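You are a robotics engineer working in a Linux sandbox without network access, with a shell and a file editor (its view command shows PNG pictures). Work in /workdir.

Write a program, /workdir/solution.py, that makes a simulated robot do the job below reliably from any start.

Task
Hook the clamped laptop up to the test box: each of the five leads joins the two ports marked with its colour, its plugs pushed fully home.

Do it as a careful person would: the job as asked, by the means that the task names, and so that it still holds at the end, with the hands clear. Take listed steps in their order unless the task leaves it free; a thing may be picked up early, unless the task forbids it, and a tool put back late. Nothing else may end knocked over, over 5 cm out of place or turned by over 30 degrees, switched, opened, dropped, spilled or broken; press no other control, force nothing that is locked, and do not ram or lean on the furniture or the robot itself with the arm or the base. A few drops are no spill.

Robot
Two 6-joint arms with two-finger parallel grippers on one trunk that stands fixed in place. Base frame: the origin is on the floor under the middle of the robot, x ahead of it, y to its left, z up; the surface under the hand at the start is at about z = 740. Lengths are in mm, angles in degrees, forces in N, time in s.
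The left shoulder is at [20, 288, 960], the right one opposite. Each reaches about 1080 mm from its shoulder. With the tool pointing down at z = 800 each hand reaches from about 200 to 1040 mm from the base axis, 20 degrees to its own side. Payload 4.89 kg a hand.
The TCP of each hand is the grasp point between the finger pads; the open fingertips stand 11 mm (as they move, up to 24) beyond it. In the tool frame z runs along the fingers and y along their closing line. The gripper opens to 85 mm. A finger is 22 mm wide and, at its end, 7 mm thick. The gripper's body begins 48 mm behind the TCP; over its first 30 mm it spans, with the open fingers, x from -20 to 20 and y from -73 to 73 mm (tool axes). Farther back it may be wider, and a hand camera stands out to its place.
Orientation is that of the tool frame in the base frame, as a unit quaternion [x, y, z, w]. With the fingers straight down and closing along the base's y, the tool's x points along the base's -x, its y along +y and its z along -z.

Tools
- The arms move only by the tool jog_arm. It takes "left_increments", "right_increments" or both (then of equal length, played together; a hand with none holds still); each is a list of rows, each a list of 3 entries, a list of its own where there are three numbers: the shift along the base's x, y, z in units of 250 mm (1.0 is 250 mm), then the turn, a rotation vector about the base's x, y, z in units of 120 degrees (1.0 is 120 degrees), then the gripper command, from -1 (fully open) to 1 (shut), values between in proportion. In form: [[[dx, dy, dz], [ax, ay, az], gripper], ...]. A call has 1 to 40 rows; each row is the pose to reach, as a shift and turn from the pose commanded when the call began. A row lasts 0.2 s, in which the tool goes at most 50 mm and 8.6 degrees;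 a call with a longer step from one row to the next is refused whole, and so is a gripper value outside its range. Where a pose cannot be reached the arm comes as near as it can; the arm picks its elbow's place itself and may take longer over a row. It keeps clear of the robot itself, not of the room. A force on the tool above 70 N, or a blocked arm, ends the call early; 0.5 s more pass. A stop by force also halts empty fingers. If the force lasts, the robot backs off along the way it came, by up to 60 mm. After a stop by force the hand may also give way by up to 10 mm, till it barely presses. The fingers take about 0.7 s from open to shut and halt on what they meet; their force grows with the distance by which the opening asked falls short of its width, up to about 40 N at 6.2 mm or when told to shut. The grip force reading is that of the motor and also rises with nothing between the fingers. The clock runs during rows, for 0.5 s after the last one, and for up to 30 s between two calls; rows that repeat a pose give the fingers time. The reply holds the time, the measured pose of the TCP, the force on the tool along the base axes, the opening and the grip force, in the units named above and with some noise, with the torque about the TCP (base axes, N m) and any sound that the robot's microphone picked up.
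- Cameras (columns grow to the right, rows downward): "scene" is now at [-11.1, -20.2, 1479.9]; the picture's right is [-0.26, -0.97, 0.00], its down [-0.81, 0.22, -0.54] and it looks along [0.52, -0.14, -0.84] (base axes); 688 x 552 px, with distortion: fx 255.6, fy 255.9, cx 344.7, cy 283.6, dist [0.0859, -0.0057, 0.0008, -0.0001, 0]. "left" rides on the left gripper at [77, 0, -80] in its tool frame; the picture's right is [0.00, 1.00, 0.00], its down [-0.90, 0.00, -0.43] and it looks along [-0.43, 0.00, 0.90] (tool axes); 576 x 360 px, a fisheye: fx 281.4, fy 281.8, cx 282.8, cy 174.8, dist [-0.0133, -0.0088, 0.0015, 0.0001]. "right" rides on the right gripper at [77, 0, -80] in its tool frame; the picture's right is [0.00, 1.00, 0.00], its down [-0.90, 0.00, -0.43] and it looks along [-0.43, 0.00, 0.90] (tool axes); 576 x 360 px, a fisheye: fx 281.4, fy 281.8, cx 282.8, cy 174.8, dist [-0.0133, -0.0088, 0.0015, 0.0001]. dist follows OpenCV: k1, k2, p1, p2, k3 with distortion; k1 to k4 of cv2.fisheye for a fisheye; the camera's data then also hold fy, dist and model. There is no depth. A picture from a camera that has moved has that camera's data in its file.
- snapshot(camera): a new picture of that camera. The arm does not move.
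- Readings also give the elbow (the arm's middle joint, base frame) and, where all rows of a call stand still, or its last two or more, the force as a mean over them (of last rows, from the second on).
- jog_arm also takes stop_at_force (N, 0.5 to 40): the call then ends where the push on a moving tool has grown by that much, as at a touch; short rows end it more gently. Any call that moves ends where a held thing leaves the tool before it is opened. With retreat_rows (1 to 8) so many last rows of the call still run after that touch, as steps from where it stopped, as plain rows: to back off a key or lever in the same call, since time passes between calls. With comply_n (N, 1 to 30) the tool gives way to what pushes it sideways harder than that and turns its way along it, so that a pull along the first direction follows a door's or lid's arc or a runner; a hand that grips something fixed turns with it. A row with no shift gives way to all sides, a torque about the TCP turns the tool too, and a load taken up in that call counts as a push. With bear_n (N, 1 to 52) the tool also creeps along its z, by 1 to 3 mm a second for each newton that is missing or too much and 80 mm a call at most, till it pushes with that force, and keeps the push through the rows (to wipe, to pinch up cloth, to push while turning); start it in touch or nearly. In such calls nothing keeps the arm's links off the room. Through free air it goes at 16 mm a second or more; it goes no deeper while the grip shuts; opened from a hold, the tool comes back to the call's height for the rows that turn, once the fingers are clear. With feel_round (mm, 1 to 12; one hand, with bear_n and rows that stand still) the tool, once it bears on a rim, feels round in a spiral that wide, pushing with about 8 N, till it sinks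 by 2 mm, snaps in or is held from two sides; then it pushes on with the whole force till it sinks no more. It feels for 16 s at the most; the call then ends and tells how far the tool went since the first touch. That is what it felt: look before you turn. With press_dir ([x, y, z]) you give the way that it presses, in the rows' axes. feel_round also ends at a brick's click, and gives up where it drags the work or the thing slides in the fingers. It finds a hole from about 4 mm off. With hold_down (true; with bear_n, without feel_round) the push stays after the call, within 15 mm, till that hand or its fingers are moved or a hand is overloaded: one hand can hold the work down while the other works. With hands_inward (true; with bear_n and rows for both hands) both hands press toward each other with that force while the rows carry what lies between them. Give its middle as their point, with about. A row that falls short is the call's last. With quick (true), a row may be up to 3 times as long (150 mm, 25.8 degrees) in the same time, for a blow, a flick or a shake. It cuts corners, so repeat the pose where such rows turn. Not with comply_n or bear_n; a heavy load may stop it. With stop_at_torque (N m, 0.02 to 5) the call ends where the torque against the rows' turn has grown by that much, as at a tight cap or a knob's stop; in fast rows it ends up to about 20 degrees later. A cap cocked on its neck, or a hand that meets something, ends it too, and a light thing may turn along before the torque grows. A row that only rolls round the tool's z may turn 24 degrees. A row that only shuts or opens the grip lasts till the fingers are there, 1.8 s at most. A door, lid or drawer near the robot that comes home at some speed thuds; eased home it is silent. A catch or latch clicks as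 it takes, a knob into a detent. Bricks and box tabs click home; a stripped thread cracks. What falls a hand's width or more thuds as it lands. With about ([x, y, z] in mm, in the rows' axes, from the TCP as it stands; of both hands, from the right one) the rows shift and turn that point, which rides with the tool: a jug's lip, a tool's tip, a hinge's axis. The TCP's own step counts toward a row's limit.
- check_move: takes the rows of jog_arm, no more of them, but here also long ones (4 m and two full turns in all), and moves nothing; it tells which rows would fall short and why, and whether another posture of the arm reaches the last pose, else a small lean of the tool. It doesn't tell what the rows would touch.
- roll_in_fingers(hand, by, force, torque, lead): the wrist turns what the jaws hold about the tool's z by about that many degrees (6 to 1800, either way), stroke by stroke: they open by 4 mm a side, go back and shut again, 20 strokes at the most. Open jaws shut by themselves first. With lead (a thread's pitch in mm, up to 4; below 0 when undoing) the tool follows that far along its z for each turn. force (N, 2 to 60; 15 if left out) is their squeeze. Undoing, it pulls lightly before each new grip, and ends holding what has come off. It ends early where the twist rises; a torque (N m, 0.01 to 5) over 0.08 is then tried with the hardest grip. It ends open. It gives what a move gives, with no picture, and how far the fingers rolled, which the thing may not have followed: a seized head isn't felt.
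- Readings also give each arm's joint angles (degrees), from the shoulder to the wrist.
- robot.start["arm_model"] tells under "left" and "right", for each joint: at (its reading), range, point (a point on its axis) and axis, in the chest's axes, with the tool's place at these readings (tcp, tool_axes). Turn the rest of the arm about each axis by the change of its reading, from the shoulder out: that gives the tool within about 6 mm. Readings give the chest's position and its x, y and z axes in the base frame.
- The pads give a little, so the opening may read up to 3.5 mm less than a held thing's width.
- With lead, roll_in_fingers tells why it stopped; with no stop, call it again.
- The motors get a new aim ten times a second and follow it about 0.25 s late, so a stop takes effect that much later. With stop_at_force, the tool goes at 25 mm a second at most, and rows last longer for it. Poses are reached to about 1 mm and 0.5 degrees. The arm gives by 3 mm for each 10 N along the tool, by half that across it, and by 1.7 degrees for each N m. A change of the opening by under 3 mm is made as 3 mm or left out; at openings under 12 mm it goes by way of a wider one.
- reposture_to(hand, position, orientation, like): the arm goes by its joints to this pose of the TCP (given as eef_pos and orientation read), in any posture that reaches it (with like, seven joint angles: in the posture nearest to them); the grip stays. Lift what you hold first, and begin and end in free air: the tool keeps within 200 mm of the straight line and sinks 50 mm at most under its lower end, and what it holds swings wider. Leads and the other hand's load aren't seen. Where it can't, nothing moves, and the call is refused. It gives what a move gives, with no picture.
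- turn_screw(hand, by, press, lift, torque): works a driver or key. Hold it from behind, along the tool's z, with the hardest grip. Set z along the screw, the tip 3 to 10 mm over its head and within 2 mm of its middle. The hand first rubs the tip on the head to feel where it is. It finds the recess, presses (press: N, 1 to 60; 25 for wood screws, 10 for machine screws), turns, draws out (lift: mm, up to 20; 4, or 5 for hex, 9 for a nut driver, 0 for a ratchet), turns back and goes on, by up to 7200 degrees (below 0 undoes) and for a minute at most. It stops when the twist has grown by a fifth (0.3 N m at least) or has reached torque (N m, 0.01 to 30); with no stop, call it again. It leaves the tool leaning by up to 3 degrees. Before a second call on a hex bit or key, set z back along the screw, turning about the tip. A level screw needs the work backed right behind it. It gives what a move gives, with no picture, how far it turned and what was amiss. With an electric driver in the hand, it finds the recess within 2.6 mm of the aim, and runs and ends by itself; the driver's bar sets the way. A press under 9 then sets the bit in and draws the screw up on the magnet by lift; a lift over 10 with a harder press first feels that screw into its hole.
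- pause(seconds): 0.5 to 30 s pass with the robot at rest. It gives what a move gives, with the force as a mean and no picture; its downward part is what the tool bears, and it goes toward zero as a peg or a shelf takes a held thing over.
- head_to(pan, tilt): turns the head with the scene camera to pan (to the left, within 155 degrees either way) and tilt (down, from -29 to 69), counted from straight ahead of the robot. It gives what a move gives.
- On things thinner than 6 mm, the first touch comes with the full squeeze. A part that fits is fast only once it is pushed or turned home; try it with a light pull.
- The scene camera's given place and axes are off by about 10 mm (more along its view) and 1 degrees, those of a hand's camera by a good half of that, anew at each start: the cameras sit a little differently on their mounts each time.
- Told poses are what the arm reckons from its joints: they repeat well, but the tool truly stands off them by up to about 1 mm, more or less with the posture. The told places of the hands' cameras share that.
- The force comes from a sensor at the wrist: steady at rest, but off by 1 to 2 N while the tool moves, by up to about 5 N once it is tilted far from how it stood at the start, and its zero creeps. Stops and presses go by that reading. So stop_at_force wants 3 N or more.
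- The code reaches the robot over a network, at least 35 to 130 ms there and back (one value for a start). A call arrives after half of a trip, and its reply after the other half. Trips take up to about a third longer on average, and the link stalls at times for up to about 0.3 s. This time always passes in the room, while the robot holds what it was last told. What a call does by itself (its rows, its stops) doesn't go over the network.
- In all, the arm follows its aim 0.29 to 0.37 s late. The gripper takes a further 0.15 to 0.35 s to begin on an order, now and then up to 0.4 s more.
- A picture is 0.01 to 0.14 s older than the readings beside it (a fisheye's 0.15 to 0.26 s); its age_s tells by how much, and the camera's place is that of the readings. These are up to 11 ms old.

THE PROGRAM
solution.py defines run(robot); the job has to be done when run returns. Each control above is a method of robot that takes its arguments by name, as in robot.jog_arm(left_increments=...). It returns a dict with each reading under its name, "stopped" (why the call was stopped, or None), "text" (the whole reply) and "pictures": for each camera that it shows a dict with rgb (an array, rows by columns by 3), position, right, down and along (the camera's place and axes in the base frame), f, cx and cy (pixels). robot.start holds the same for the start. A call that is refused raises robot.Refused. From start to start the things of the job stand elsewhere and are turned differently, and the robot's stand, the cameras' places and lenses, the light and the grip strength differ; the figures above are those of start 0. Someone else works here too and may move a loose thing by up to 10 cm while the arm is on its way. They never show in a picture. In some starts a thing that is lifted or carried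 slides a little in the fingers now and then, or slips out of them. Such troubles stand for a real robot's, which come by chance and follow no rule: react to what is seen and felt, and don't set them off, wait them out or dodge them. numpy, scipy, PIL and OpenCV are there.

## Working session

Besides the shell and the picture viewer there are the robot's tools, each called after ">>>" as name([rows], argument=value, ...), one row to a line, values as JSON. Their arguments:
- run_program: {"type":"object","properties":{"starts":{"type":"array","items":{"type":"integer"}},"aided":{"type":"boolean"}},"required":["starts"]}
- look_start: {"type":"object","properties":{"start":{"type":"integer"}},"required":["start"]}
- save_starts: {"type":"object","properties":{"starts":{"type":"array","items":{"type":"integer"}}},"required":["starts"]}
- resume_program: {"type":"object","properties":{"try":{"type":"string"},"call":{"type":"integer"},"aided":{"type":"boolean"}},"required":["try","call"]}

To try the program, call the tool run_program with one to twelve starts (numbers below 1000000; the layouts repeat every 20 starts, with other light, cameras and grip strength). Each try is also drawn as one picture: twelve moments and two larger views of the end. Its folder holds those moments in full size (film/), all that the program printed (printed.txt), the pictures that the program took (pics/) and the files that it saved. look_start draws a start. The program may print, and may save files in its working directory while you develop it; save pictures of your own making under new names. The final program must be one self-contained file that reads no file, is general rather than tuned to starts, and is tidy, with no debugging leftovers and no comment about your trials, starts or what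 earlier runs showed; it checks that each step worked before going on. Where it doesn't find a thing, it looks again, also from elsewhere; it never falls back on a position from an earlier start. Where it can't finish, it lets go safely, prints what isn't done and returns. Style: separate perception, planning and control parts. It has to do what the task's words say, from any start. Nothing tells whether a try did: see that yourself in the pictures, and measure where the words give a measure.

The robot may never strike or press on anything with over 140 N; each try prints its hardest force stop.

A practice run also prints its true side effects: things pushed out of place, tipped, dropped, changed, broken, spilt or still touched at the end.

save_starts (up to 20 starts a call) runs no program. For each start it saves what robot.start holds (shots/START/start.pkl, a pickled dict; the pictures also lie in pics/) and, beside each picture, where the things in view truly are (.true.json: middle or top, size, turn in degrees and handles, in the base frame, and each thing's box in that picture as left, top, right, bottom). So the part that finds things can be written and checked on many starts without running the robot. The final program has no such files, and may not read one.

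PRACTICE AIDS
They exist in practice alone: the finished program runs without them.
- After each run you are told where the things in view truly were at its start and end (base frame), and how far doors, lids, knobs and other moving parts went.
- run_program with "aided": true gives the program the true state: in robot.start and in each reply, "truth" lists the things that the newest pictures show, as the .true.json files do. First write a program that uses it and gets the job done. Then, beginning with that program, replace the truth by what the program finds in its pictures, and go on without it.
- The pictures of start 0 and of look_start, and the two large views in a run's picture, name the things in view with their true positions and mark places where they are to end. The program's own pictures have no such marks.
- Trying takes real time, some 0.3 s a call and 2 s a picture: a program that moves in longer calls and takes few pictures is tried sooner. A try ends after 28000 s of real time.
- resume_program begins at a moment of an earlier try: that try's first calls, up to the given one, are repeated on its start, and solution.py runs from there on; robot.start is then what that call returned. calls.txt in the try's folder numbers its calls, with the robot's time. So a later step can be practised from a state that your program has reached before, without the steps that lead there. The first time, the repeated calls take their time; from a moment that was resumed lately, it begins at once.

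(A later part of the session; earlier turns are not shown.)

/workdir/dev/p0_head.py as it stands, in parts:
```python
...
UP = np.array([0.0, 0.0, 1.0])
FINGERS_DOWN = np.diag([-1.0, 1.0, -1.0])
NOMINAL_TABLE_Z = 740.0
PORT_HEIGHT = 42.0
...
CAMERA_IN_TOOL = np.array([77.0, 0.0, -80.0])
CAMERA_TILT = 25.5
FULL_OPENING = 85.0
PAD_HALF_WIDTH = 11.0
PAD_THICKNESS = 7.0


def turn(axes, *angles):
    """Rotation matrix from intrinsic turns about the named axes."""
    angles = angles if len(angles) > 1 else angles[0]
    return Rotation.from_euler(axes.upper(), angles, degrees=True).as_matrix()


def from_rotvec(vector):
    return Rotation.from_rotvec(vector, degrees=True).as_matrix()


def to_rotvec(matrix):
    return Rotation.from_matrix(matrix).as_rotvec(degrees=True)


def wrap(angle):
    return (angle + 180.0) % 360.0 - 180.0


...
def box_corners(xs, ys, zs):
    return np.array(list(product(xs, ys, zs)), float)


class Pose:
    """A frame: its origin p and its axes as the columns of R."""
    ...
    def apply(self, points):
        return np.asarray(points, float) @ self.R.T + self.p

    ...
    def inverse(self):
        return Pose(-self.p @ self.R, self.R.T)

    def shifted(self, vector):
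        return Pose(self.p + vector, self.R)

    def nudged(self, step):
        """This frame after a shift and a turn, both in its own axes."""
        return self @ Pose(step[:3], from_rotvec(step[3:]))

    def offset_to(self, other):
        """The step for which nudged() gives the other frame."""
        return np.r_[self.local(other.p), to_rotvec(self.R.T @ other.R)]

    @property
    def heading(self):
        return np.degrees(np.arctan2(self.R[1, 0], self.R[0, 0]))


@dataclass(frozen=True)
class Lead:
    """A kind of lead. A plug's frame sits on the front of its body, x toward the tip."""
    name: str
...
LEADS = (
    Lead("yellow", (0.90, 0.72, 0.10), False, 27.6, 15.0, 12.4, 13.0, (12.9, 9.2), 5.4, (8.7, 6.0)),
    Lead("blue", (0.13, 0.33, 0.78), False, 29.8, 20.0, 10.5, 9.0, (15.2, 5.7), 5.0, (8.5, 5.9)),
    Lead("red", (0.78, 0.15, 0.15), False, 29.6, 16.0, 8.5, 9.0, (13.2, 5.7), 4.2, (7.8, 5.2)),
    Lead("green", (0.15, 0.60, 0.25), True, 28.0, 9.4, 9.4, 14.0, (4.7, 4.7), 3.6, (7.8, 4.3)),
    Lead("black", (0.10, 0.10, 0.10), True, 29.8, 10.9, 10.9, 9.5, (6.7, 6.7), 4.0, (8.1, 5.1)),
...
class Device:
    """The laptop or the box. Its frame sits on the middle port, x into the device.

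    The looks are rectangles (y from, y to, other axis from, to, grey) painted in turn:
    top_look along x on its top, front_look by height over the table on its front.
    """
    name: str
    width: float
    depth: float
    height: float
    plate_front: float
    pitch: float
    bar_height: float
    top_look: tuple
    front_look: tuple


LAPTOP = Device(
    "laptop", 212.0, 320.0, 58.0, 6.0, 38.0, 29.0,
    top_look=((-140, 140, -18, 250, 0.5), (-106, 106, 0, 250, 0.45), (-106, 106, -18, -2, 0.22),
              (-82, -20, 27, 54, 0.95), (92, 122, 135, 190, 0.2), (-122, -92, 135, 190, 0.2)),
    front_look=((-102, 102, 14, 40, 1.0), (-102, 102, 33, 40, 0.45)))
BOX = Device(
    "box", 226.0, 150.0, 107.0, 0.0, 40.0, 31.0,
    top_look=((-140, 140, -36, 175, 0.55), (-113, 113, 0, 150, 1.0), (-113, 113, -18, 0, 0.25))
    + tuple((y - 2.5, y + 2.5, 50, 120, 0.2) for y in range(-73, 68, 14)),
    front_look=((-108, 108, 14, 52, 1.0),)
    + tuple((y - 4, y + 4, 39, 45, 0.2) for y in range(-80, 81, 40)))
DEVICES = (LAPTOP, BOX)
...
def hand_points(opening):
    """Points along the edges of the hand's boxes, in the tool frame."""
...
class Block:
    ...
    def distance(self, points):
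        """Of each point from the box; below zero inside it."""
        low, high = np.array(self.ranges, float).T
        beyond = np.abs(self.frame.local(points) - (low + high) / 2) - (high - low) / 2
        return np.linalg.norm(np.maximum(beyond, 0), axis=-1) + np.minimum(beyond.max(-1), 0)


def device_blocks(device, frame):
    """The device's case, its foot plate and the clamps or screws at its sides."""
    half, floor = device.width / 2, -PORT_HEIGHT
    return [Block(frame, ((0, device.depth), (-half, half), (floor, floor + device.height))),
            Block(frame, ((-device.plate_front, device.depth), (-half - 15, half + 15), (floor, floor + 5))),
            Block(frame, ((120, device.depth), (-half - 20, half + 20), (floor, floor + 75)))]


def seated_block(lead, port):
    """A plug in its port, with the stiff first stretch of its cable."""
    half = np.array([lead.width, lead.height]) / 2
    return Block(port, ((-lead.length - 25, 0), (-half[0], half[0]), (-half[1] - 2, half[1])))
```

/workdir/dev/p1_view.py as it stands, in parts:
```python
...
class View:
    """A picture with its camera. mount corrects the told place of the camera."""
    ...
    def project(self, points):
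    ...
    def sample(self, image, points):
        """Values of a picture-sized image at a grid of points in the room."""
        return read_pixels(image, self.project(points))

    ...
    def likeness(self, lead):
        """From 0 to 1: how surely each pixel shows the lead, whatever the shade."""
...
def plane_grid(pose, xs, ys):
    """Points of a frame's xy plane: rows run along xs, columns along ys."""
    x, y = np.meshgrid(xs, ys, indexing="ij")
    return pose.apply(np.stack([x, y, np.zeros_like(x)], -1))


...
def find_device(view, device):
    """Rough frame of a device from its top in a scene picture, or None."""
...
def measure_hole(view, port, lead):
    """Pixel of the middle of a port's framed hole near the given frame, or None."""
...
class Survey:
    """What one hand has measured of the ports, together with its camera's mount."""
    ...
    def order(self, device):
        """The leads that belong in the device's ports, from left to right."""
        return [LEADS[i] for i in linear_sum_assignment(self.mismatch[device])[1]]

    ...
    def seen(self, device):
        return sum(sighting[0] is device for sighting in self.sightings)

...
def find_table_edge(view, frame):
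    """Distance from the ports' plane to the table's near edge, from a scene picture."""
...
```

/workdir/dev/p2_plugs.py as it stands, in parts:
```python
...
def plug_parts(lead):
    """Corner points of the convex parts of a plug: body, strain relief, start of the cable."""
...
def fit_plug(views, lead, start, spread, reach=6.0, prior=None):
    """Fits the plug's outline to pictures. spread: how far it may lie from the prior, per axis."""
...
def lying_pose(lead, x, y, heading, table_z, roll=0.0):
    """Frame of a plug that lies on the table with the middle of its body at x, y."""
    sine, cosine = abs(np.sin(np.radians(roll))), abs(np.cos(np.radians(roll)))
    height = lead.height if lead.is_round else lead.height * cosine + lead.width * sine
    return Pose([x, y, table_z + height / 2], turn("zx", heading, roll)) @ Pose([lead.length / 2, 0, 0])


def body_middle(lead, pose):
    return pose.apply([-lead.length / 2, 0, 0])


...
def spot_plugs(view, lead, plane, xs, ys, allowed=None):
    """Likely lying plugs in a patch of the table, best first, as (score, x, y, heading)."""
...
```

View /workdir/tmp/a.png

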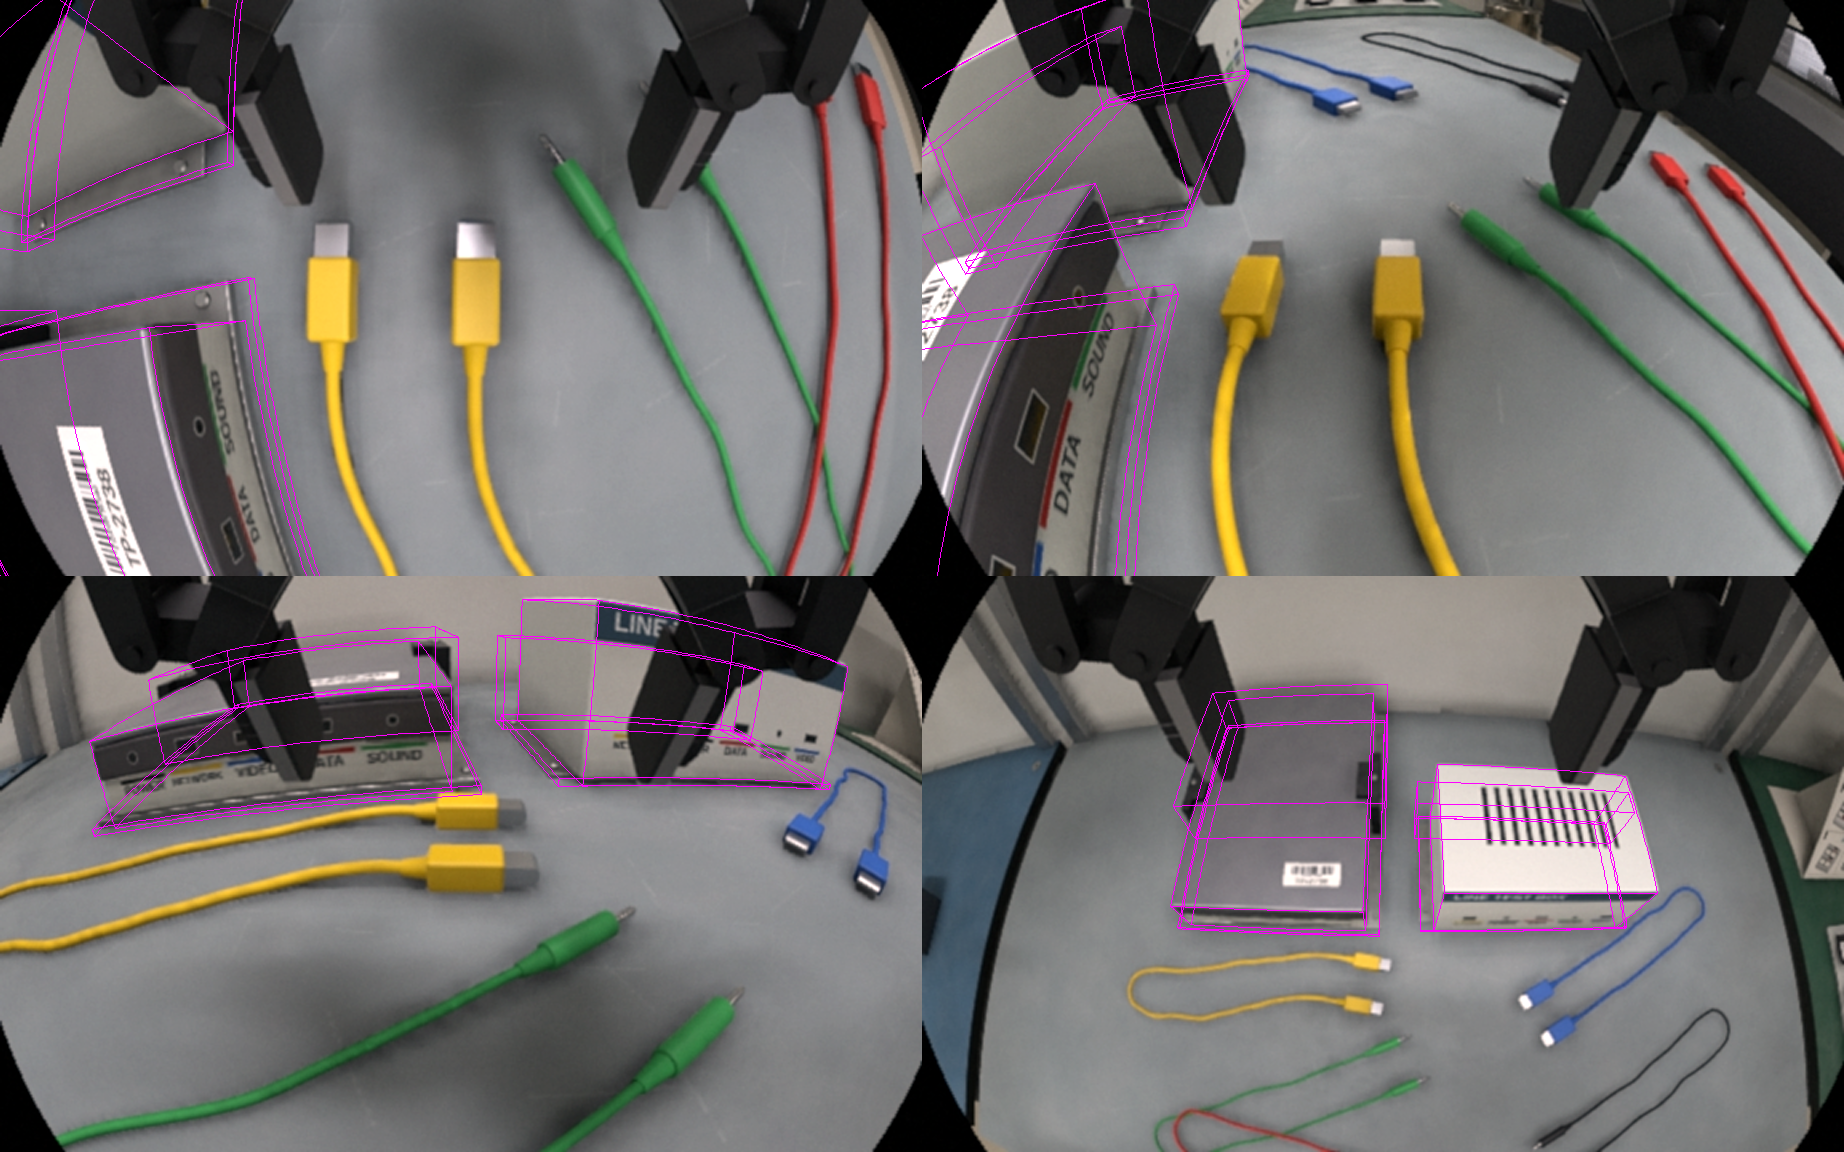

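```bash
cd /workdir; python - <<'E'
s=open('dev/p0_head.py').read()
s=s.replace("    plate_front: float\n","").replace('58.0, 6.0, 38.0','58.0, 38.0').replace('107.0, 0.0, 40.0','107.0, 40.0').replace("(-device.plate_front, device.depth)","(0, device.depth)")
s=s.replace('''    @property
    def corners(self):
        return self.frame.apply(box_corners(*self.ranges))

''','')
s=s.replace('''np.minimum(beyond.max(-1), 0)
''','''np.minimum(beyond.max(-1), 0)

    def hides(self, eye, points, margin=1.5):
        """Whether the box lies on the line of sight from the eye to each point."""
        low, high = np.array(self.ranges, float).T
        start = self.frame.local(eye)
        run = self.frame.local(points) - start + 1e-9
        first, second = (low - margin - start) / run, (high + margin - start) / run
        enter, leave = np.minimum(first, second).max(-1), np.maximum(first, second).min(-1)
        return (enter < leave) & (enter < 1) & (leave > 0)
''')
s=s.replace('''        return np.degrees(np.arctan2(self.R[1, 0], self.R[0, 0]))
''','''        return np.degrees(np.arctan2(self.R[1, 0], self.R[0, 0]))

    def levelled(self, z):
        """The level frame with the same heading at the height z."""
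        return Pose([*self.p[:2], z], turn("z", self.heading))
''')
open('dev/p0_head.py','w').write(s)
E
cat > dev/p3_table.py <<'E'
# ---- The table with its leads ------------------------------------------------

class Site:
    """The fixed things and the plugs already seated. Its frame lies on the table between the devices."""

    def __init__(self, survey, edge):
        self.survey, self.edge = survey, edge
        self.seated = set()
        left, right = (survey.frames[device].p for device in DEVICES)
        heading = np.degrees(np.arctan2(right[0] - left[0], left[1] - right[1]))
        self.frame = Pose((left + right) / 2 - PORT_HEIGHT * UP, turn("z", heading))
        self.table_z = self.frame.p[2]

    @property
    def blocks(self):
        return ([block for device in DEVICES for block in device_blocks(device, self.survey.frames[device])]
                + [seated_block(lead, self.survey.port(device, lead)) for device, lead in self.seated])

    def open_ports(self, lead):
        return [device for device in DEVICES if (device, lead) not in self.seated]

    def clearance(self, points):
        return min(block.distance(points).min() for block in self.blocks)

    def in_sight(self, view, points):
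        """Whether the picture shows each point, past the hand and the fixed things."""
        visible = view.sample(view.clear, points) > 0.5
        for block in self.blocks:
            visible &= ~block.hides(view.pose.p, points)
        return visible

    def on_table(self, points, margin=0.0):
        local = self.frame.local(points)
        return (local[..., 0] > margin - self.edge) & (np.abs(local[..., 1]) < TABLE_HALF_WIDTH - margin)


def find_plugs(view, lead, site, plane, xs, ys):
    """The loose plugs of a lead that a picture shows in a patch of the table, best first."""
    def allowed(grid):
        return site.in_sight(view, grid) & site.on_table(grid, -20.0)

    fits = []
    for score, x, y, heading in spot_plugs(view, lead, plane, xs, ys, allowed):
        fit = fit_plug([view], lead, lying_pose(lead, x, y, heading, site.table_z), LYING_SPREAD, reach=4.0)
        fits.append(Fit(fit.pose, (score + fit.support) / 2))
    return sorted((fit for fit in fits if fit.support > 0.5), key=lambda fit: -fit.support)


def find_clutter(view, lead, pose, site):
    """Points on other cables and plugs around a lying plug, one for each square millimetre."""
    grid = plane_grid(pose.levelled(site.table_z + 3.0), np.arange(-70.0, 20.0), np.arange(-40.0, 41.0))
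    own = np.zeros(view.size[::-1], np.uint8)
    for part in plug_parts(lead):
        cv2.fillConvexPoly(own, cv2.convexHull(np.round(view.project(pose.apply(part))).astype(np.int32)), 1)
    beside = 1.0 - cv2.dilate(own, np.ones((5, 5))).astype(np.float32)
    layers = [view.likeness(other) * (beside if other is lead or other.name == "black" else 1.0) for other in LEADS]
    taken = (view.sample(np.max(layers, 0), grid) > 0.6) & site.in_sight(view, grid)
    return grid[cv2.morphologyEx(taken.astype(np.uint8), cv2.MORPH_OPEN, np.ones((2, 2))) > 0]


def find_held(view, lead, expected):
    """The plug between the fingers, near where it is expected unless it has slid."""
    steady = fit_plug([view], lead, expected, HELD_SPREAD, reach=4.0)
    loose = [fit_plug([view], lead, expected.nudged([x, 0, z, 0, pitch, 0]), SLID_SPREAD, reach=8.0)
             for x, z, pitch in ((0, 0, 0), (0, -4, 0), (-5, 0, 0), (0, 2, -15))]
    best = max(loose, key=lambda fit: fit.support)
    return best if best.support > steady.support + 0.1 else steady


def port_correction(view, survey, device, site):
    """How far to the side and up the free ports show from where the survey has them."""
    shifts = []
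    for lead in LEADS:
        port = survey.port(device, lead)
        pixel = None if (device, lead) in site.seated else measure_hole(view, port, lead)
        if pixel is not None:
            pixels = view.project(port.apply([[0, 0, 0], [0, 1, 0], [0, 0, 1]]))
            shifts.append(np.linalg.solve((pixels[1:] - pixels[0]).T, pixel - pixels[0]))
    return np.reshape(shifts, (-1, 2))


def seated_gap(view, lead, port):
    """Gap between a port and the body of the plug in it, or None if it shows no plug."""
    fits = [fit_plug([view], lead, port @ Pose([-gap, 0, 0]), SEATED_SPREAD, reach=4.0) for gap in (0, 5, 10)]
    best = max(fits, key=lambda fit: fit.support)
    return -port.local(best.pose.p)[0] if best.support > 0.5 else None


E
cat > dev/p4_plan.py <<'E'
# =============================================================================
# Planning
# =============================================================================

def tool_axes(heading, lean, roll=0.0):
    """Fingers down, tipped forward by lean and sideways by roll; the camera is behind them."""
    return turn("zxy", heading, roll, -lean) @ FINGERS_DOWN


def viewpoint(site, target, distance, heading, lean, roll=0.0, margin=15.0):
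    """Tool pose that aims the open hand's camera at a point, backed off till the hand is clear."""
    axes = tool_axes(heading, lean, roll)
    sight = axes @ turn("y", -CAMERA_TILT) @ UP
    tool = Pose(target - distance * sight - axes @ CAMERA_IN_TOOL, axes)
    while min(block.distance(tool.apply(hand_points(FULL_OPENING))).min() for block in site) < margin:
        tool = tool.shifted(-5.0 * sight)
    return tool


@dataclass
class Grasp:
    tool: Pose
    opening: float
    cost: float


def pinch_pose(point, axes, opening, floor):
    """Tool pose with the pads' middle line through a point and the fingertips down on the floor."""
    height = floor - (hand_points(opening) @ axes[2]).min()
    return Pose(point + axes[:, 2] * (height - point[2]) / axes[2, 2], axes)


def clutter_under(tool, opening, clutter):
    """Area of the clutter that the fingers would land on or sweep up."""
    local = tool.local(clutter)
    along = np.clip((PAD_HALF_WIDTH + 2.0 - np.abs(local[:, 0])) / 2.0, 0, 1)
    across = np.clip((opening / 2 + PAD_THICKNESS + 1.5 - np.abs(local[:, 1])) / 1.5, 0, 1)
    return float(along @ across)


def plan_grasp(lead, pose, clutter, site):
    """The cheapest grasp of a lying plug by its flanks, or None."""
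    grasps = []
    for back, gap, roll in product((15.0, 18.0, 21.0, 24.0), (7.0, 5.0, 3.5, 2.5), (0, -6, 6, -12, 12, -18, 18)):
        opening = lead.width + 2 * gap
        tool = pinch_pose(pose.apply([-back, 0, 0]), tool_axes(pose.heading, GRASP_LEAN, roll), opening, site.table_z)
        cost = clutter_under(tool, opening, clutter) + 0.4 * (back - 15.0) + 12.0 / gap + 0.6 * abs(roll)
        grasps.append(Grasp(tool, opening, cost))
    for grasp in sorted(grasps, key=lambda grasp: grasp.cost):
        if site.clearance(grasp.tool.apply(hand_points(grasp.opening))) > 2.0:
            return grasp
    return None


@dataclass
class Move:
    """A loose plug and the device that it is to go to."""
    lead: Lead
    pose: Pose
    device: Device
    cost: float


def pick_device(site, lead, pose, twin):
    """The device that leaves the lead without a loop: the left one for its left plug."""
    free = site.open_ports(lead)
    if len(free) == 1:
        return free[0]
    is_left = pose.local(twin.p)[1] < 0 if twin else site.frame.local(pose.p)[1] > 0
    return LAPTOP if is_left else BOX


def rank_moves(view, site, plugs):
    """The plugs that can be taken, best first: free ones, begun leads, those near the ports."""
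    moves = []
    for lead, fits in plugs.items():
        for fit in fits:
            grasp = plan_grasp(lead, fit.pose, find_clutter(view, lead, fit.pose, site), site)
            twin = next((other.pose for other in fits if other is not fit), None)
            cost = (min(grasp.cost, 60.0) if grasp else 100.0) - 0.1 * site.frame.local(fit.pose.p)[0]
            cost += 40.0 * len(site.open_ports(lead))
            moves.append(Move(lead, fit.pose, pick_device(site, lead, fit.pose, twin), cost))
    return sorted(moves, key=lambda move: move.cost)


def upright_hold(lead, held):
    """The held plug's frame in the tool; a round plug's roll is chosen to keep the hand upright."""
    if not lead.is_round:
        return held
    ahead = held.R[:, 0]
    up = np.cross(ahead, [0.0, 1.0, 0.0])
    up /= np.linalg.norm(up)
    return Pose(held.p, np.column_stack([ahead, np.cross(up, ahead), up]))


def insertion_pose(lead, port, held, depth, shift=(0.0, 0.0)):
    """Tool pose that puts the held plug's tip that deep into the port."""
    return port @ Pose([depth - lead.tip_length, *shift]) @ held.inverse()


E
cat > dev/p5_control.py <<'E'
# =============================================================================
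# Control
# =============================================================================

class Setback(Exception):
    """A step did not work; the job goes on from a fresh look."""


class Hand:
    """One arm with its gripper and camera. aim is the pose last commanded."""

    def __init__(self, robot, side):
        self.robot, self.side = robot, side
        self.sign = 1.0 if side == "left" else -1.0
        self.reading = robot.start
        self.aim = self.pose
        self.asked = FULL_OPENING
        self.survey = None

    def _read(self, name):
        return np.array(self.reading[f"{self.side}_{name}"], float)

    @property
    def pose(self):
        return Pose(self._read("eef_pos"), Rotation.from_quat(self._read("orientation")).as_matrix())

    @property
    def opening(self):
        return float(self._read("opening"))

    @property
    def force(self):
        return self._read("mean force" if f"{self.side}_mean force" in self.reading else "force")

    @property
    def heard_snap(self):
        return any(line.startswith("heard") and ("snap" in line or "click" in line)
                   for line in self.reading["text"].splitlines())

    def _split(self, axes):
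        """An orientation as a heading within this wrist's range and a tilt."""
        _, _, z, w = Rotation.from_matrix(axes @ FINGERS_DOWN).as_quat()
        middle = -35.0 * self.sign
        heading = middle + wrap(2 * np.degrees(np.arctan2(z, w)) - middle)
        return np.r_[heading, to_rotvec(turn("z", -heading) @ axes @ FINGERS_DOWN)]

    def _path(self, start, goal, step, angle):
        first, last = self._split(start.R), self._split(goal.R)
        swing = abs(last[0] - first[0]) + np.linalg.norm(last[1:] - first[1:])
        count = int(np.ceil(max(np.linalg.norm(goal.p - start.p) / step, swing / angle, 1)))
        poses = []
        for share in np.arange(1, count + 1) / count:
            heading, *tilt = first + share * (last - first)
            poses.append(Pose(start.p + share * (goal.p - start.p), turn("z", heading) @ from_rotvec(tilt) @ FINGERS_DOWN))
        return poses

    def _rows(self, poses):
        grip = 1.0 - 2.0 * self.asked / FULL_OPENING
        rows = [[((pose.p - self.aim.p) / 250).tolist(), (to_rotvec(pose.R @ self.aim.R.T) / 120).tolist(), grip]
                for pose in poses]
        return {f"{self.side}_increments": rows}

    def move(self, *goals, opening=None, step=40.0, angle=8.0, rest=0, **options):
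        """Goes through the poses along straight lines. Returns False if something stopped it."""
        if opening is not None:
            self.asked = float(np.clip(opening, 0.0, FULL_OPENING))
        poses = [self.aim]
        for goal in goals:
            poses += self._path(poses[-1], goal, step, angle) + [goal]
        poses = poses[1:-1] + poses[-1:] * rest
        while poses:
            count = next((i for i, pose in enumerate(poses[:40])
                          if np.linalg.norm(to_rotvec(pose.R @ self.aim.R.T)) > 165), 40)
            batch, poses = poses[:count], poses[count:]
            self.reading = self.robot.jog_arm(**self._rows(batch), **options)
            self.aim = batch[-1]
            if self.reading["stopped"]:
                self.aim = self.pose
                return False
        return True

    def reaches(self, *goals):
        poses = [self.aim]
        for goal in goals:
            poses += self._path(poses[-1], goal, 400.0, 60.0)
        return "fall short" not in self.robot.check_move(**self._rows(poses[1:]))["text"]

    def route(self, goal, height):
        """Up to the height, across and down to the goal."""
        top = max(height, min(self.aim.p[2], goal.p[2]))
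        first, last = (pose.shifted(max(top - pose.p[2], 0.0) * UP) for pose in (self.aim, goal))
        return [first] * bool(self.aim.p[2] < top - 1) + [last] * bool(goal.p[2] < top - 1) + [goal]

    def glide(self, *goals, rest=3, **options):
        """A move through free air that has to arrive."""
        if not self.move(*goals, rest=rest, **options):
            raise Setback(f"the {self.side} hand was stopped: {self.reading['stopped']}")
        miss = self.aim.offset_to(self.pose)
        if np.linalg.norm(miss[:3]) > 4.0 or np.linalg.norm(miss[3:]) > 3.0:
            self.aim = self.pose
            raise Setback(f"the {self.side} hand fell short")
        if rest >= 2:
            self.aim = self.aim.nudged(0.4 * miss)

    def set_grip(self, opening):
        self.move(self.aim, opening=opening, rest=3)

    def look(self):
        picture = self.robot.snapshot(camera=self.side)["pictures"][self.side]
        return View(picture, self.survey.mount, self.pose, self.opening)


E
cat > dev/p6_job.py <<'E'
class Job:
    """The whole task, step by step."""

    def __init__(self, robot):
        self.robot = robot
        self.hands = [Hand(robot, "left"), Hand(robot, "right")]
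        self.active = None
        self.site = None
        self.middle = np.array([600.0, 0.0, NOMINAL_TABLE_Z])
        self.setbacks = []

    # ---- Getting about ----

    def travel(self, hand, goal, **options):
        hand.glide(*hand.route(goal, self.middle[2] + TRAVEL_HEIGHT), **options)

    def park(self, hand):
        place = [480.0, self.middle[1] / 2 + hand.sign * 470.0, self.middle[2] + 290.0]
        self.travel(hand, Pose(place, FINGERS_DOWN), opening=FULL_OPENING, rest=0)

    def use(self, hand):
        if self.active not in (None, hand):
            self.park(self.active)
        self.active = hand

    def look_from(self, hand, tool):
        self.use(hand)
        self.travel(hand, tool, opening=FULL_OPENING)
        return hand.look()

    # ---- Finding the ports ----

    def find_devices(self):
        for hand in self.hands:
            self.park(hand)
        for pan, tilt in ((0, 52), (-15, 58), (15, 58), (0, 40)):
            self.robot.head_to(pan=pan, tilt=tilt)
            view = View(self.robot.snapshot(camera="scene")["pictures"]["scene"])
            frames = {device: find_device(view, device) for device in DEVICES}
            if all(frames.values()):
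                middle = Pose((frames[LAPTOP].p + frames[BOX].p) / 2, frames[BOX].R)
                self.middle = middle.p - PORT_HEIGHT * UP
                return frames, find_table_edge(view, middle)
        raise Setback("the laptop and the box were not both found")

    def survey_ports(self, hand, frames):
        survey = hand.survey = Survey(frames)
        for device in DEVICES:
            for distance, heading, lean, roll in SURVEY_VIEWS:
                if survey.seen(device) < 4:
                    frame = survey.frames[device]
                    blocks = [block for other in DEVICES for block in device_blocks(other, survey.frames[other])]
                    tool = viewpoint(blocks, frame.p, distance, frame.heading + heading, lean, roll,
                                     15.0 if survey.seen(device) > 1 else 30.0)
                    self.use(hand)
                    if survey.seen(device):
                        hand.glide(tool)
                    else:
                        self.travel(hand, tool)
                    survey.add(hand.look(), device)
            if survey.seen(device) < 3:
                raise Setback(f"the ports of the {device.name} were not made out")

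    def prepare(self):
        frames, edge = self.find_devices()
        for hand in self.hands[::-1]:
            self.survey_ports(hand, frames)
            frames = hand.survey.frames
        self.site = Site(self.hands[0].survey, edge)

    # ---- Choosing a plug ----

    def choose(self):
        site = self.site
        for x, y in OVERVIEW_PLACES:
            target = site.frame.apply([x, y, 0])
            view = self.look_from(self.active, viewpoint(site.blocks, target, 360.0, site.frame.heading, -CAMERA_TILT))
            plugs = {lead: find_plugs(view, lead, site, site.frame, np.arange(-400.0, 150.0, 2.0),
                                      np.arange(-560.0, 560.0, 2.0))[:len(site.open_ports(lead))]
                     for lead in LEADS if site.open_ports(lead)}
            moves = rank_moves(view, site, plugs)
            for move in moves:
                move.cost += 50.0 * sum(lead is move.lead and np.linalg.norm(place - move.pose.p) < 20
                                        for lead, place in self.setbacks)
            if moves:
                return min(moves, key=lambda move: move.cost)
        raise Setback("no loose plug was found")

    def hand_for(self, move):
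        heading, side = move.pose.heading, self.site.frame.local(move.pose.p)[1]
        liking = -np.sin(np.radians(heading)) + side / 600.0
        tool = pinch_pose(body_middle(move.lead, move.pose), tool_axes(heading, GRASP_LEAN), 30.0, self.site.table_z)
        for hand in sorted(self.hands, key=lambda hand: -hand.sign * liking):
            self.use(hand)
            if hand.reaches(*hand.route(tool, self.middle[2] + TRAVEL_HEIGHT)):
                return hand
        raise Setback(f"a {move.lead.name} plug is out of reach")

    # ---- Taking it ----

    def examine(self, hand, lead, pose):
        """A look straight down on the plug. Returns the picture and the plug's frame."""
        site = self.site
        for _ in range(3):
            middle = body_middle(lead, pose)
            view = self.look_from(hand, viewpoint(site.blocks, middle, 185.0, pose.heading, -CAMERA_TILT))
            span = np.arange(-130.0, 130.0, 2.0)
            fits = find_plugs(view, lead, site, Pose([*middle[:2], site.table_z]), span, span)
            if not fits:
                break
            pose = min(fits, key=lambda fit: np.linalg.norm(fit.pose.p - pose.p)).pose
            if np.linalg.norm(body_middle(lead, pose) - middle) < 30.0:
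                return view, pose
        raise Setback(f"the {lead.name} plug is not where it was seen")

    def take(self, hand, lead, pose):
        """Picks the plug up. Returns its frame in the tool."""
        site = self.site
        above, pose = self.examine(hand, lead, pose)
        grasp = plan_grasp(lead, pose, find_clutter(above, lead, pose, site), site)
        if grasp is None:
            raise Setback(f"the {lead.name} plug cannot be grasped where it lies")
        hand.glide(*hand.route(grasp.tool.shifted(45.0 * UP), site.table_z + 110.0), opening=grasp.opening + 16.0)
        fit = fit_plug([above, hand.look()], lead, pose, [3, 3, 3, 10, 6, 6], reach=5.0)
        if fit.support < 0.5:
            raise Setback(f"the {lead.name} plug has moved")
        grasp = plan_grasp(lead, fit.pose, find_clutter(above, lead, fit.pose, site), site) or grasp
        hand.glide(grasp.tool.shifted(16.0 * UP), opening=grasp.opening, step=15.0)
        hand.move(grasp.tool.shifted(-2.5 * UP), step=2.5, stop_at_force=4.0)
        hand.move(Pose([*grasp.tool.p[:2], hand.pose.p[2] + 1.2], grasp.tool.R), rest=1)
        hand.set_grip(0.0)
        held = hand.pose.inverse() @ fit.pose
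        if abs(hand.opening - lead.width) > 2.0:
            raise Setback(f"the fingers did not close on the {lead.name} plug")
        ahead = held.R[:, 0] * [1, 0, 1] / np.linalg.norm(held.R[::2, 0])
        return Pose(held.p * [1, 0, 1], np.column_stack([ahead, [0, 1, 0], np.cross(ahead, [0, 1, 0])]))

    # ---- Plugging it in ----

    def bring(self, hand, lead, device, held):
        """Carries the plug to its port. Returns where it sits in the tool by then."""
        port = hand.survey.port(device, lead)
        hover = insertion_pose(lead, port, held, -45.0, (0.0, CARRY_HEIGHT - PORT_HEIGHT))
        lifted = hand.aim.shifted((hover.p[2] - hand.aim.p[2]) * UP)
        hand.glide(lifted, step=15.0, rest=0)
        hand.glide(hover, insertion_pose(lead, port, held, -14.0), step=22.0, angle=5.0)
        view = hand.look()
        fit = find_held(view, lead, view.tool @ held)
        if fit.support < 0.45 or abs(hand.opening - lead.width) > 2.0:
            raise Setback(f"the {lead.name} plug is not held well")
        port_correction(view, hand.survey, device, self.site)
        return upright_hold(lead, view.tool.inverse() @ fit.pose)

    def push(self, hand, lead, port, held, shift):
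        """Pushes the plug into the port. Returns False if it only meets the rim."""
        hand.glide(insertion_pose(lead, port, held, -3.0, shift), step=5.0, angle=2.0)
        idle, asked, depth, snapped = hand.force, 0.5, -3.0, False
        while True:
            asked += 3.0
            hand.move(insertion_pose(lead, port, held, asked, shift), step=1.5, rest=2)
            last, depth = depth, port.local(hand.pose.apply(held.p))[0] + lead.tip_length
            force = (idle - hand.force) @ port.R[:, 0]
            stalled, snapped = depth - last < 0.5, snapped or hand.heard_snap
            if depth < 3.0 and stalled and force > 12.0:
                return False
            if force > MAX_PUSH or asked > lead.tip_length + 25.0 or (stalled and snapped and force > 20.0):
                hand.move(insertion_pose(lead, port, held, depth + 0.5, shift), step=3.0, rest=1)
                return True

    def plug_in(self, hand, lead, device, held):
        port = hand.survey.port(device, lead)
        if not any(self.push(hand, lead, port, held, shift) for shift in ENTRY_SHIFTS):
            hand.move(insertion_pose(lead, port, held, -20.0), step=10.0)
            raise Setback(f"the {lead.name} plug did not go into the {device.name}")
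        hand.set_grip(lead.width + 9.0)
        hand.glide(hand.aim.shifted(45.0 * UP - 4.0 * port.R[:, 0]), step=12.0)
        gap = seated_gap(hand.look(), lead, port)
        if gap is None:
            raise Setback(f"the {lead.name} plug did not stay in the {device.name}")
        self.site.seated.add((device, lead))

    def let_go(self, hand):
        """Lays down whatever the hand holds and lifts it clear."""
        if hand.asked == 0.0:
            local = self.site.frame.local(hand.aim.p)
            clear = hand.aim.shifted(min(-110.0 - local[0], 0.0) * self.site.frame.R[:, 0])
            hand.move(clear, step=15.0)
            hand.move(clear.shifted((self.site.table_z + 30.0 - clear.p[2]) * UP), step=5.0, stop_at_force=6.0)
            hand.set_grip(hand.opening + 10.0)
        hand.move(hand.aim.shifted(max(self.middle[2] + TRAVEL_HEIGHT - hand.aim.p[2], 0.0) * UP), step=20.0)

    def connect_next(self):
        move = self.choose()
        self.setbacks.append((move.lead, move.pose.p))
        hand = self.hand_for(move)
        held = self.take(hand, move.lead, move.pose)
        held = self.bring(hand, move.lead, move.device, held)
        self.plug_in(hand, move.lead, move.device, held)

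    def run(self):
        self.prepare()
        self.work()

    def work(self):
        for _ in range(MAX_TURNS):
            if len(self.site.seated) == 2 * len(LEADS):
                break
            try:
                self.connect_next()
            except Setback as setback:
                print("Setback:", setback)
                self.let_go(self.active)
        self.park(self.active)
        print("seated", len(self.site.seated))


def run(robot):
    Job(robot).run()
E
python - <<'E'
s=open('/workdir/dev/p0_head.py').read()
s=s.replace('''PAD_THICKNESS = 7.0
''','''PAD_THICKNESS = 7.0
TABLE_HALF_WIDTH = 560.0

LYING_SPREAD = (4, 4, 1, 4, 3, 8)
HELD_SPREAD = (0.7, 1.5, 0.5, 2, 2, 2)
SLID_SPREAD = (5, 1.5, 5, 2, 15, 2)
SEATED_SPREAD = (6, 0.7, 0.3, 2, 2, 2)

GRASP_LEAN = 20.0
TRAVEL_HEIGHT = 160.0
CARRY_HEIGHT = 75.0
MAX_PUSH = 52.0
MAX_TURNS = 14
SURVEY_VIEWS = ((210, 30, 22, 0), (210, -30, 22, 0), (160, 0, 25, 20), (160, 0, 25, -20), (190, 0, 38, 0),
                (180, 20, 32, -10), (180, -20, 32, 10))
OVERVIEW_PLACES = ((-175, 0), (-200, 120), (-200, -120))
ENTRY_SHIFTS = ((0, 0), (0, -1.2), (0, 1.2), (1.0, 0), (-1.0, 0), (1.0, -1.5), (-1.0, -1.5), (1.0, 1.5), (-1.0, 1.5))
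''')
open('/workdir/dev/p0_head.py','w').write(s)
E
cat > dev/debug.py <<'E'


# ======== development logging ========
import pickle as _pk, os as _os, time as _time, traceback as _tb
np.set_printoptions(precision=1, suppress=True, linewidth=200)
_N = [0]; _CALL = [0]; _TAG = ['']; _JOB = [None]; _TRUTH = [None]
def _f(x):
    if isinstance(x, Pose):
        return f"{x.p}{Rotation.from_matrix(x.R).as_euler('ZYX', degrees=True)}"
    if isinstance(x, Fit): return f"Fit({_f(x.pose)} {x.support:.2f})"
    if isinstance(x, (Lead, Device)): return x.name
    if isinstance(x, Hand): return x.side
    if isinstance(x, View): return f"v{getattr(x, 'n', '?')}"
    if isinstance(x, (list, tuple)): return '[' + ', '.join(_f(a) for a in x) + ']'
    if isinstance(x, float): return f"{x:.2f}"
    if isinstance(x, np.ndarray): return str(x).replace('\n', '') if x.size < 13 else f'<{len(x)}>'
    if hasattr(x, '__dataclass_fields__'): return type(x).__name__ + '(' + ' '.join(_f(getattr(x, k)) for k in x.__dataclass_fields__) + ')'
    if isinstance(x, (Site, Survey, Job, dict)): return '.'
    return str(x)
class _Spy:
    def __init__(s, r): s._r = r; s.start = r.start; s.Refused = r.Refused
    def __getattr__(s, k):
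        fn = getattr(s._r, k)
        def call(**kw):
            _CALL[0] += 1
            r = fn(**kw)
            if 'truth' in r: _TRUTH[0] = r['truth']
            known = ('time_s', 'left', 'right', 'chest', 'head', 'every row')
            if k == 'jog_arm':
                extra = [l[:110] for l in r['text'].split('\n') if l and not l.startswith(known) and 'changed by as much' not in l]
                if extra: print(f'      #{_CALL[0]}', extra)
            if k == 'check_move' and 'short' in r['text']: print('      check:', r['text'][:220])
            return r
        return call
def _wrap(owner, name, show=True, args=True):
    fn = owner[name] if isinstance(owner, dict) else getattr(owner, name)
    def w(*a, **k):
        old = _TAG[0]
        if not isinstance(owner, dict):
            _TAG[0] = name
            if args: print(f'#{_CALL[0]} {name}', ' '.join(_f(x) for x in a[1:]))
        try: r = fn(*a, **k)
        finally: _TAG[0] = old
        if show and r is not None: print(f'   {name}', ' '.join(_f(x) for x in a[:2] if isinstance(x, (View, Lead))), '->', _f(r))
        return r
    if isinstance(owner, dict): owner[name] = w
    else: setattr(owner, name, w)
_look = Hand.look
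def _look2(s):
    v = _look(s); v.n = _N[0]; _N[0] += 1
    p = dict(v.picture); p['rgb'] = cv2.imencode('.png', p['rgb'])[1].tobytes()
    j = _JOB[0]
    st = None if j.site is None else (j.site.edge, [(d.name, l.name) for d, l in j.site.seated])
    sv = {h.side: (h.survey.mount, {d.name: (f.p, f.R) for d, f in h.survey.frames.items()}, {d.name: m for d, m in h.survey.mismatch.items()}) for h in j.hands if h.survey}
    _pk.dump(dict(tag=_TAG[0], side=s.side, pic=p, mount=s.survey.mount, tool=(v.tool.p, v.tool.R), opening=v.opening, site=st, surveys=sv, call=_CALL[0], truth=_TRUTH[0]), open(f'v{v.n:03d}.pkl', 'wb'))
    return v
Hand.look = _look2
_move = Hand.move
def _move2(s, *g, **k):
    r = _move(s, *g, **k)
    if _TAG[0] in _VERBOSE: print(f'      #{_CALL[0]} to {g[-1].p} at {s.pose.p} F {s.force} M {s._read("moment").round(2).tolist()} op {s.opening} {s._read("gripper_force")}', '' if r else 'STOP')
    return r
Hand.move = _move2
_rank = rank_moves
def rank_moves(*a, **k):
    r = _rank(*a, **k)
    print('   ranks', _f(a[0]), ' '.join(f'{m.lead.name}({m.pose.p[0]:.0f},{m.pose.p[1]:.0f},{m.pose.heading:.0f})={m.cost:.0f}' for m in r))
    return r
def _restore(job, path):
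    d = _pk.load(open(path, 'rb')); D = {x.name: x for x in DEVICES}; L = {x.name: x for x in LEADS}
    for h in job.hands:
        m, fr, mm = d['surveys'][h.side]
        h.survey = Survey({D[k]: Pose(*v) for k, v in fr.items()}); h.survey.mount = m; h.survey.mismatch = {D[k]: v for k, v in mm.items()}
        if h.side == d['side']: job.active = h
    job.site = Site(job.hands[0].survey, d['site'][0]); job.site.seated = {(D[a], L[b]) for a, b in d['site'][1]}
    job.middle = job.site.frame.p
def run(robot):
    job = _JOB[0] = Job(_Spy(robot))
    t = _time.process_time()
    try:
        if _RESUME:
            _restore(job, _RESUME); job.work()
        else: job.run()
    except Exception: print(_tb.format_exc())
    print('sim time', job.active.reading['time_s'], 'cpu', round(_time.process_time() - t), 'calls', _CALL[0], 'views', _N[0])
    try:
        job.look_from(job.active, viewpoint(job.site.blocks, job.site.frame.apply([-110, 0, 0]), 330.0, 0, -10)); job.park(job.active)
    except Exception: print(_tb.format_exc())
E
cat > dev/hooks.py <<'E'
_VERBOSE = ('take', 'push', 'plug_in')
for _n in ('find_held', 'seated_gap', 'port_correction'): _wrap(globals(), _n)
for _n in ('survey_ports', 'choose', 'hand_for', 'examine', 'take', 'bring', 'push', 'plug_in', 'let_go'): _wrap(Job, _n, args=_n not in ('push', 'hand_for', 'examine'))
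_pg = plan_grasp
def plan_grasp(lead, pose, clutter, site):
    r = _pg(lead, pose, clutter, site)
    if _TAG[0] == 'take': print('   plug', _f(pose), 'clutter', len(clutter), _f(r))
    return r
_prep = Job.prepare
def _prep2(s):
    _prep(s)
    for h in s.hands: print(h.side, 'mount', h.survey.mount.round(2).tolist(), [_f(f) for f in h.survey.frames.values()], 'err', round(h.survey.error, 2), [[l.name for l in h.survey.order(d)] for d in DEVICES], 'edge', s.site.edge)
Job.prepare = _prep2
E
cat > build.sh <<'E'
#!/bin/bash
# build.sh [final | path of a saved view to resume from]
cd /workdir
cat dev/p[0-9]*.py > solution.py
if [ "$1" != final ]; then
  cat dev/debug.py dev/hooks.py >> solution.py
  if [ -n "$1" ]; then python - "$1" >> solution.py <<'P'
import sys,pickle,base64
d=pickle.load(open(sys.argv[1],'rb')); print('# resume at call',d['call'],file=sys.stderr)
d={k:d[k] for k in ('surveys','side','site')}
print("import base64 as _b\nopen('resume.pkl','wb').write(_b.b64decode(%r))\n_RESUME='resume.pkl'"%base64.b64encode(pickle.dumps(d)))
P
  else echo "_RESUME = None" >> solution.py; fi
fi
python -m py_compile solution.py && wc -l solution.py
E
chmod +x build.sh; ./build.sh
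```

```text
1327 solution.py
```

>>> run_program(starts=[0], aided=true)

```text
start 0: the program ran to its end; ended at 545 s after 297 calls; force stops 0; side effects: none; picture: runs/009_start0/film.png
truly, at the start (base frame, mm): black power lead middle [367.0, -383.0, 743.0]; black power plug middle [318.0, -230.0, 745.0], turned 26.0 degrees; black power plug middle [275.0, -251.0, 745.0], turned 26.0 degrees; yellow network lead middle [482.0, 127.0, 743.0]; yellow network plug middle [516.0, -35.0, 746.0], turned 171.0 degrees; yellow network plug middle [469.0, -27.0, 746.0], turned 171.0 degrees; blue video lead middle [533.0, -372.0, 743.0]; blue video plug middle [480.0, -222.0, 745.0], turned 28.0 degrees; blue video plug middle [437.0, -244.0, 745.0], turned 28.0 degrees; red data lead middle [295.0, 50.0, 744.0]; red data plug middle [286.0, -110.0, 744.0], turned 165.0 degrees; red data plug middle [239.0, -99.0, 744.0], turned 166.0 degrees; green sound lead middle [340.0, 81.0, 742.0]; green sound plug middle [427.0, -56.0, 745.0], turned -156.0 degrees; green sound plug middle [383.0, -76.0, 745.0], turned -156.0 degrees
truly, at the end (base frame, mm): black power lead middle [394.0, -348.0, 746.0]; black power plug middle [450.0, -177.0, 746.0], turned -46.0 degrees; black power plug middle [273.0, -252.0, 746.0], turned 22.0 degrees; yellow network lead middle [405.0, -59.0, 753.0]; yellow network plug middle [524.0, 97.0, 752.0], turned -68.0 degrees; yellow network plug middle [542.0, -139.0, 782.0], turned -91.0 degrees; blue video lead middle [487.0, -381.0, 749.0]; blue video plug middle [480.0, -222.0, 745.0], turned 26.0 degrees; blue video plug middle [539.0, -300.0, 782.0], turned -90.0 degrees; red data lead middle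 [336.0, 76.0, 750.0]; red data plug middle [539.0, 37.0, 782.0], turned -90.0 degrees; red data plug middle [239.0, -99.0, 744.0], turned 166.0 degrees; green sound lead middle [415.0, -104.0, 753.0]; green sound plug middle [543.0, -1.0, 782.0], turned -90.0 degrees; green sound plug middle [543.0, -260.0, 782.0], turned -90.0 degrees
ke left red [ 234.6 -113.9  744.1][-103.1   -0.1   -0.3]
Setback: the left hand fell short
#262 let_go left
#263 choose 
   ranks v57 red(235,-114,-103)=74 black(460,-165,48)=91 black(266,-237,112)=111
   choose  -> Move(black [ 459.6 -165.1  745.3][47.8 -0.1 -0. ] box 141.19)
   hand_for  -> right
#267 take right black [ 459.6 -165.1  745.3][47.8 -0.1 -0. ]
   examine  -> [v58, [ 461.  -163.9  745.1][47.3 -0.3  0.1]]
   plug [ 461.  -163.9  745.1][47.3 -0.3  0.1] clutter 623 Grasp([ 445.8 -180.5  765.6][-132.7   20.  -180. ] 24.90 1.71)
      #270 to [ 445.8 -180.5  810.6] at [ 445.8 -179.9  810.2] F [-0.3 -0.1 -0.7] M [0.02, -0.1, 0.03] op 41.4 0.1 
   plug [ 461.2 -163.9  745.8][47.2 -1.   1.4] clutter 623 Grasp([ 446.  -180.3  765.6][-132.8   20.   180. ] 24.90 1.71)
      #272 to [ 446.  -180.3  781.6] at [ 446.  -179.9  781.3] F [-0.6  0.1 -0.7] M [0.03, -0.14, 0.01] op 25.5 0.1 
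      #273 to [ 446.  -180.3  763.1] at [ 446.1 -179.9  766.2] F [-0.4 -0.8 -0.4] M [0.1, -0.04, 0.06] op 25.5 0.0 STOP
      #274 to [ 446.  -180.3  767.4] at [ 446.1 -180.8  767.2] F [-1.2  0.  -0.8] M [-0.01, -0.2, -0.02] op 25.5 0.1 
      #275 to [ 446.  -180.3  767.4] at [ 446.1 -180.8  767.1] F [-1.   0.  -0.8] M [0.02, -0.17, 0.0] op 10.6 39.9 
   take  -> [-13.9   0.   27.9][180.  -19.3 180. ]
#275 bring right black box [-13.9   0.   27.9][180.  -19.3 180. ]
   find_held v60 black -> Fit([ 531.3 -179.3  781.5][0.6 0.7 0.2] 0.28)
Setback: the black plug is not held well
#278 let_go right
#282 choose 
   ranks v61 red(234,-113,-106)=74 black(461,-166,44)=91 black(268,-238,113)=110
   choose  -> Move(black [ 268.2 -238.   745.3][112.5   0.1  -0.1] laptop 160.34)
      check: right hand would fall short: row 4 (row 4: the arm would meet the robot's body; short by 31.0 mm and 0.0 degrees; no clear posture reaches the last pose from here; it does with the tool turned by [5.0, -13.0, -5.0] degre
      check: left hand would fall short: row 3 (row 3: the arm would meet the other arm; short by 11.0 mm and 2.0 degrees; another posture of the arm reaches the last pose)
Setback: a black plug is out of reach
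#287 let_go left
#288 choose 
   ranks v62 red(235,-114,-103)=74 black(460,-167,44)=91 black(267,-238,112)=110
   choose  -> Move(red [ 234.6 -113.7  744.1][-103.    -0.1   -0.2] box 173.69)
   hand_for  -> left
#291 take left red [ 234.6 -113.7  744.1][-103.    -0.1   -0.2]
Setback: the left hand fell short
#292 let_go left
seated 5
sim time 537.5 cpu 34 calls 294 views 63
```

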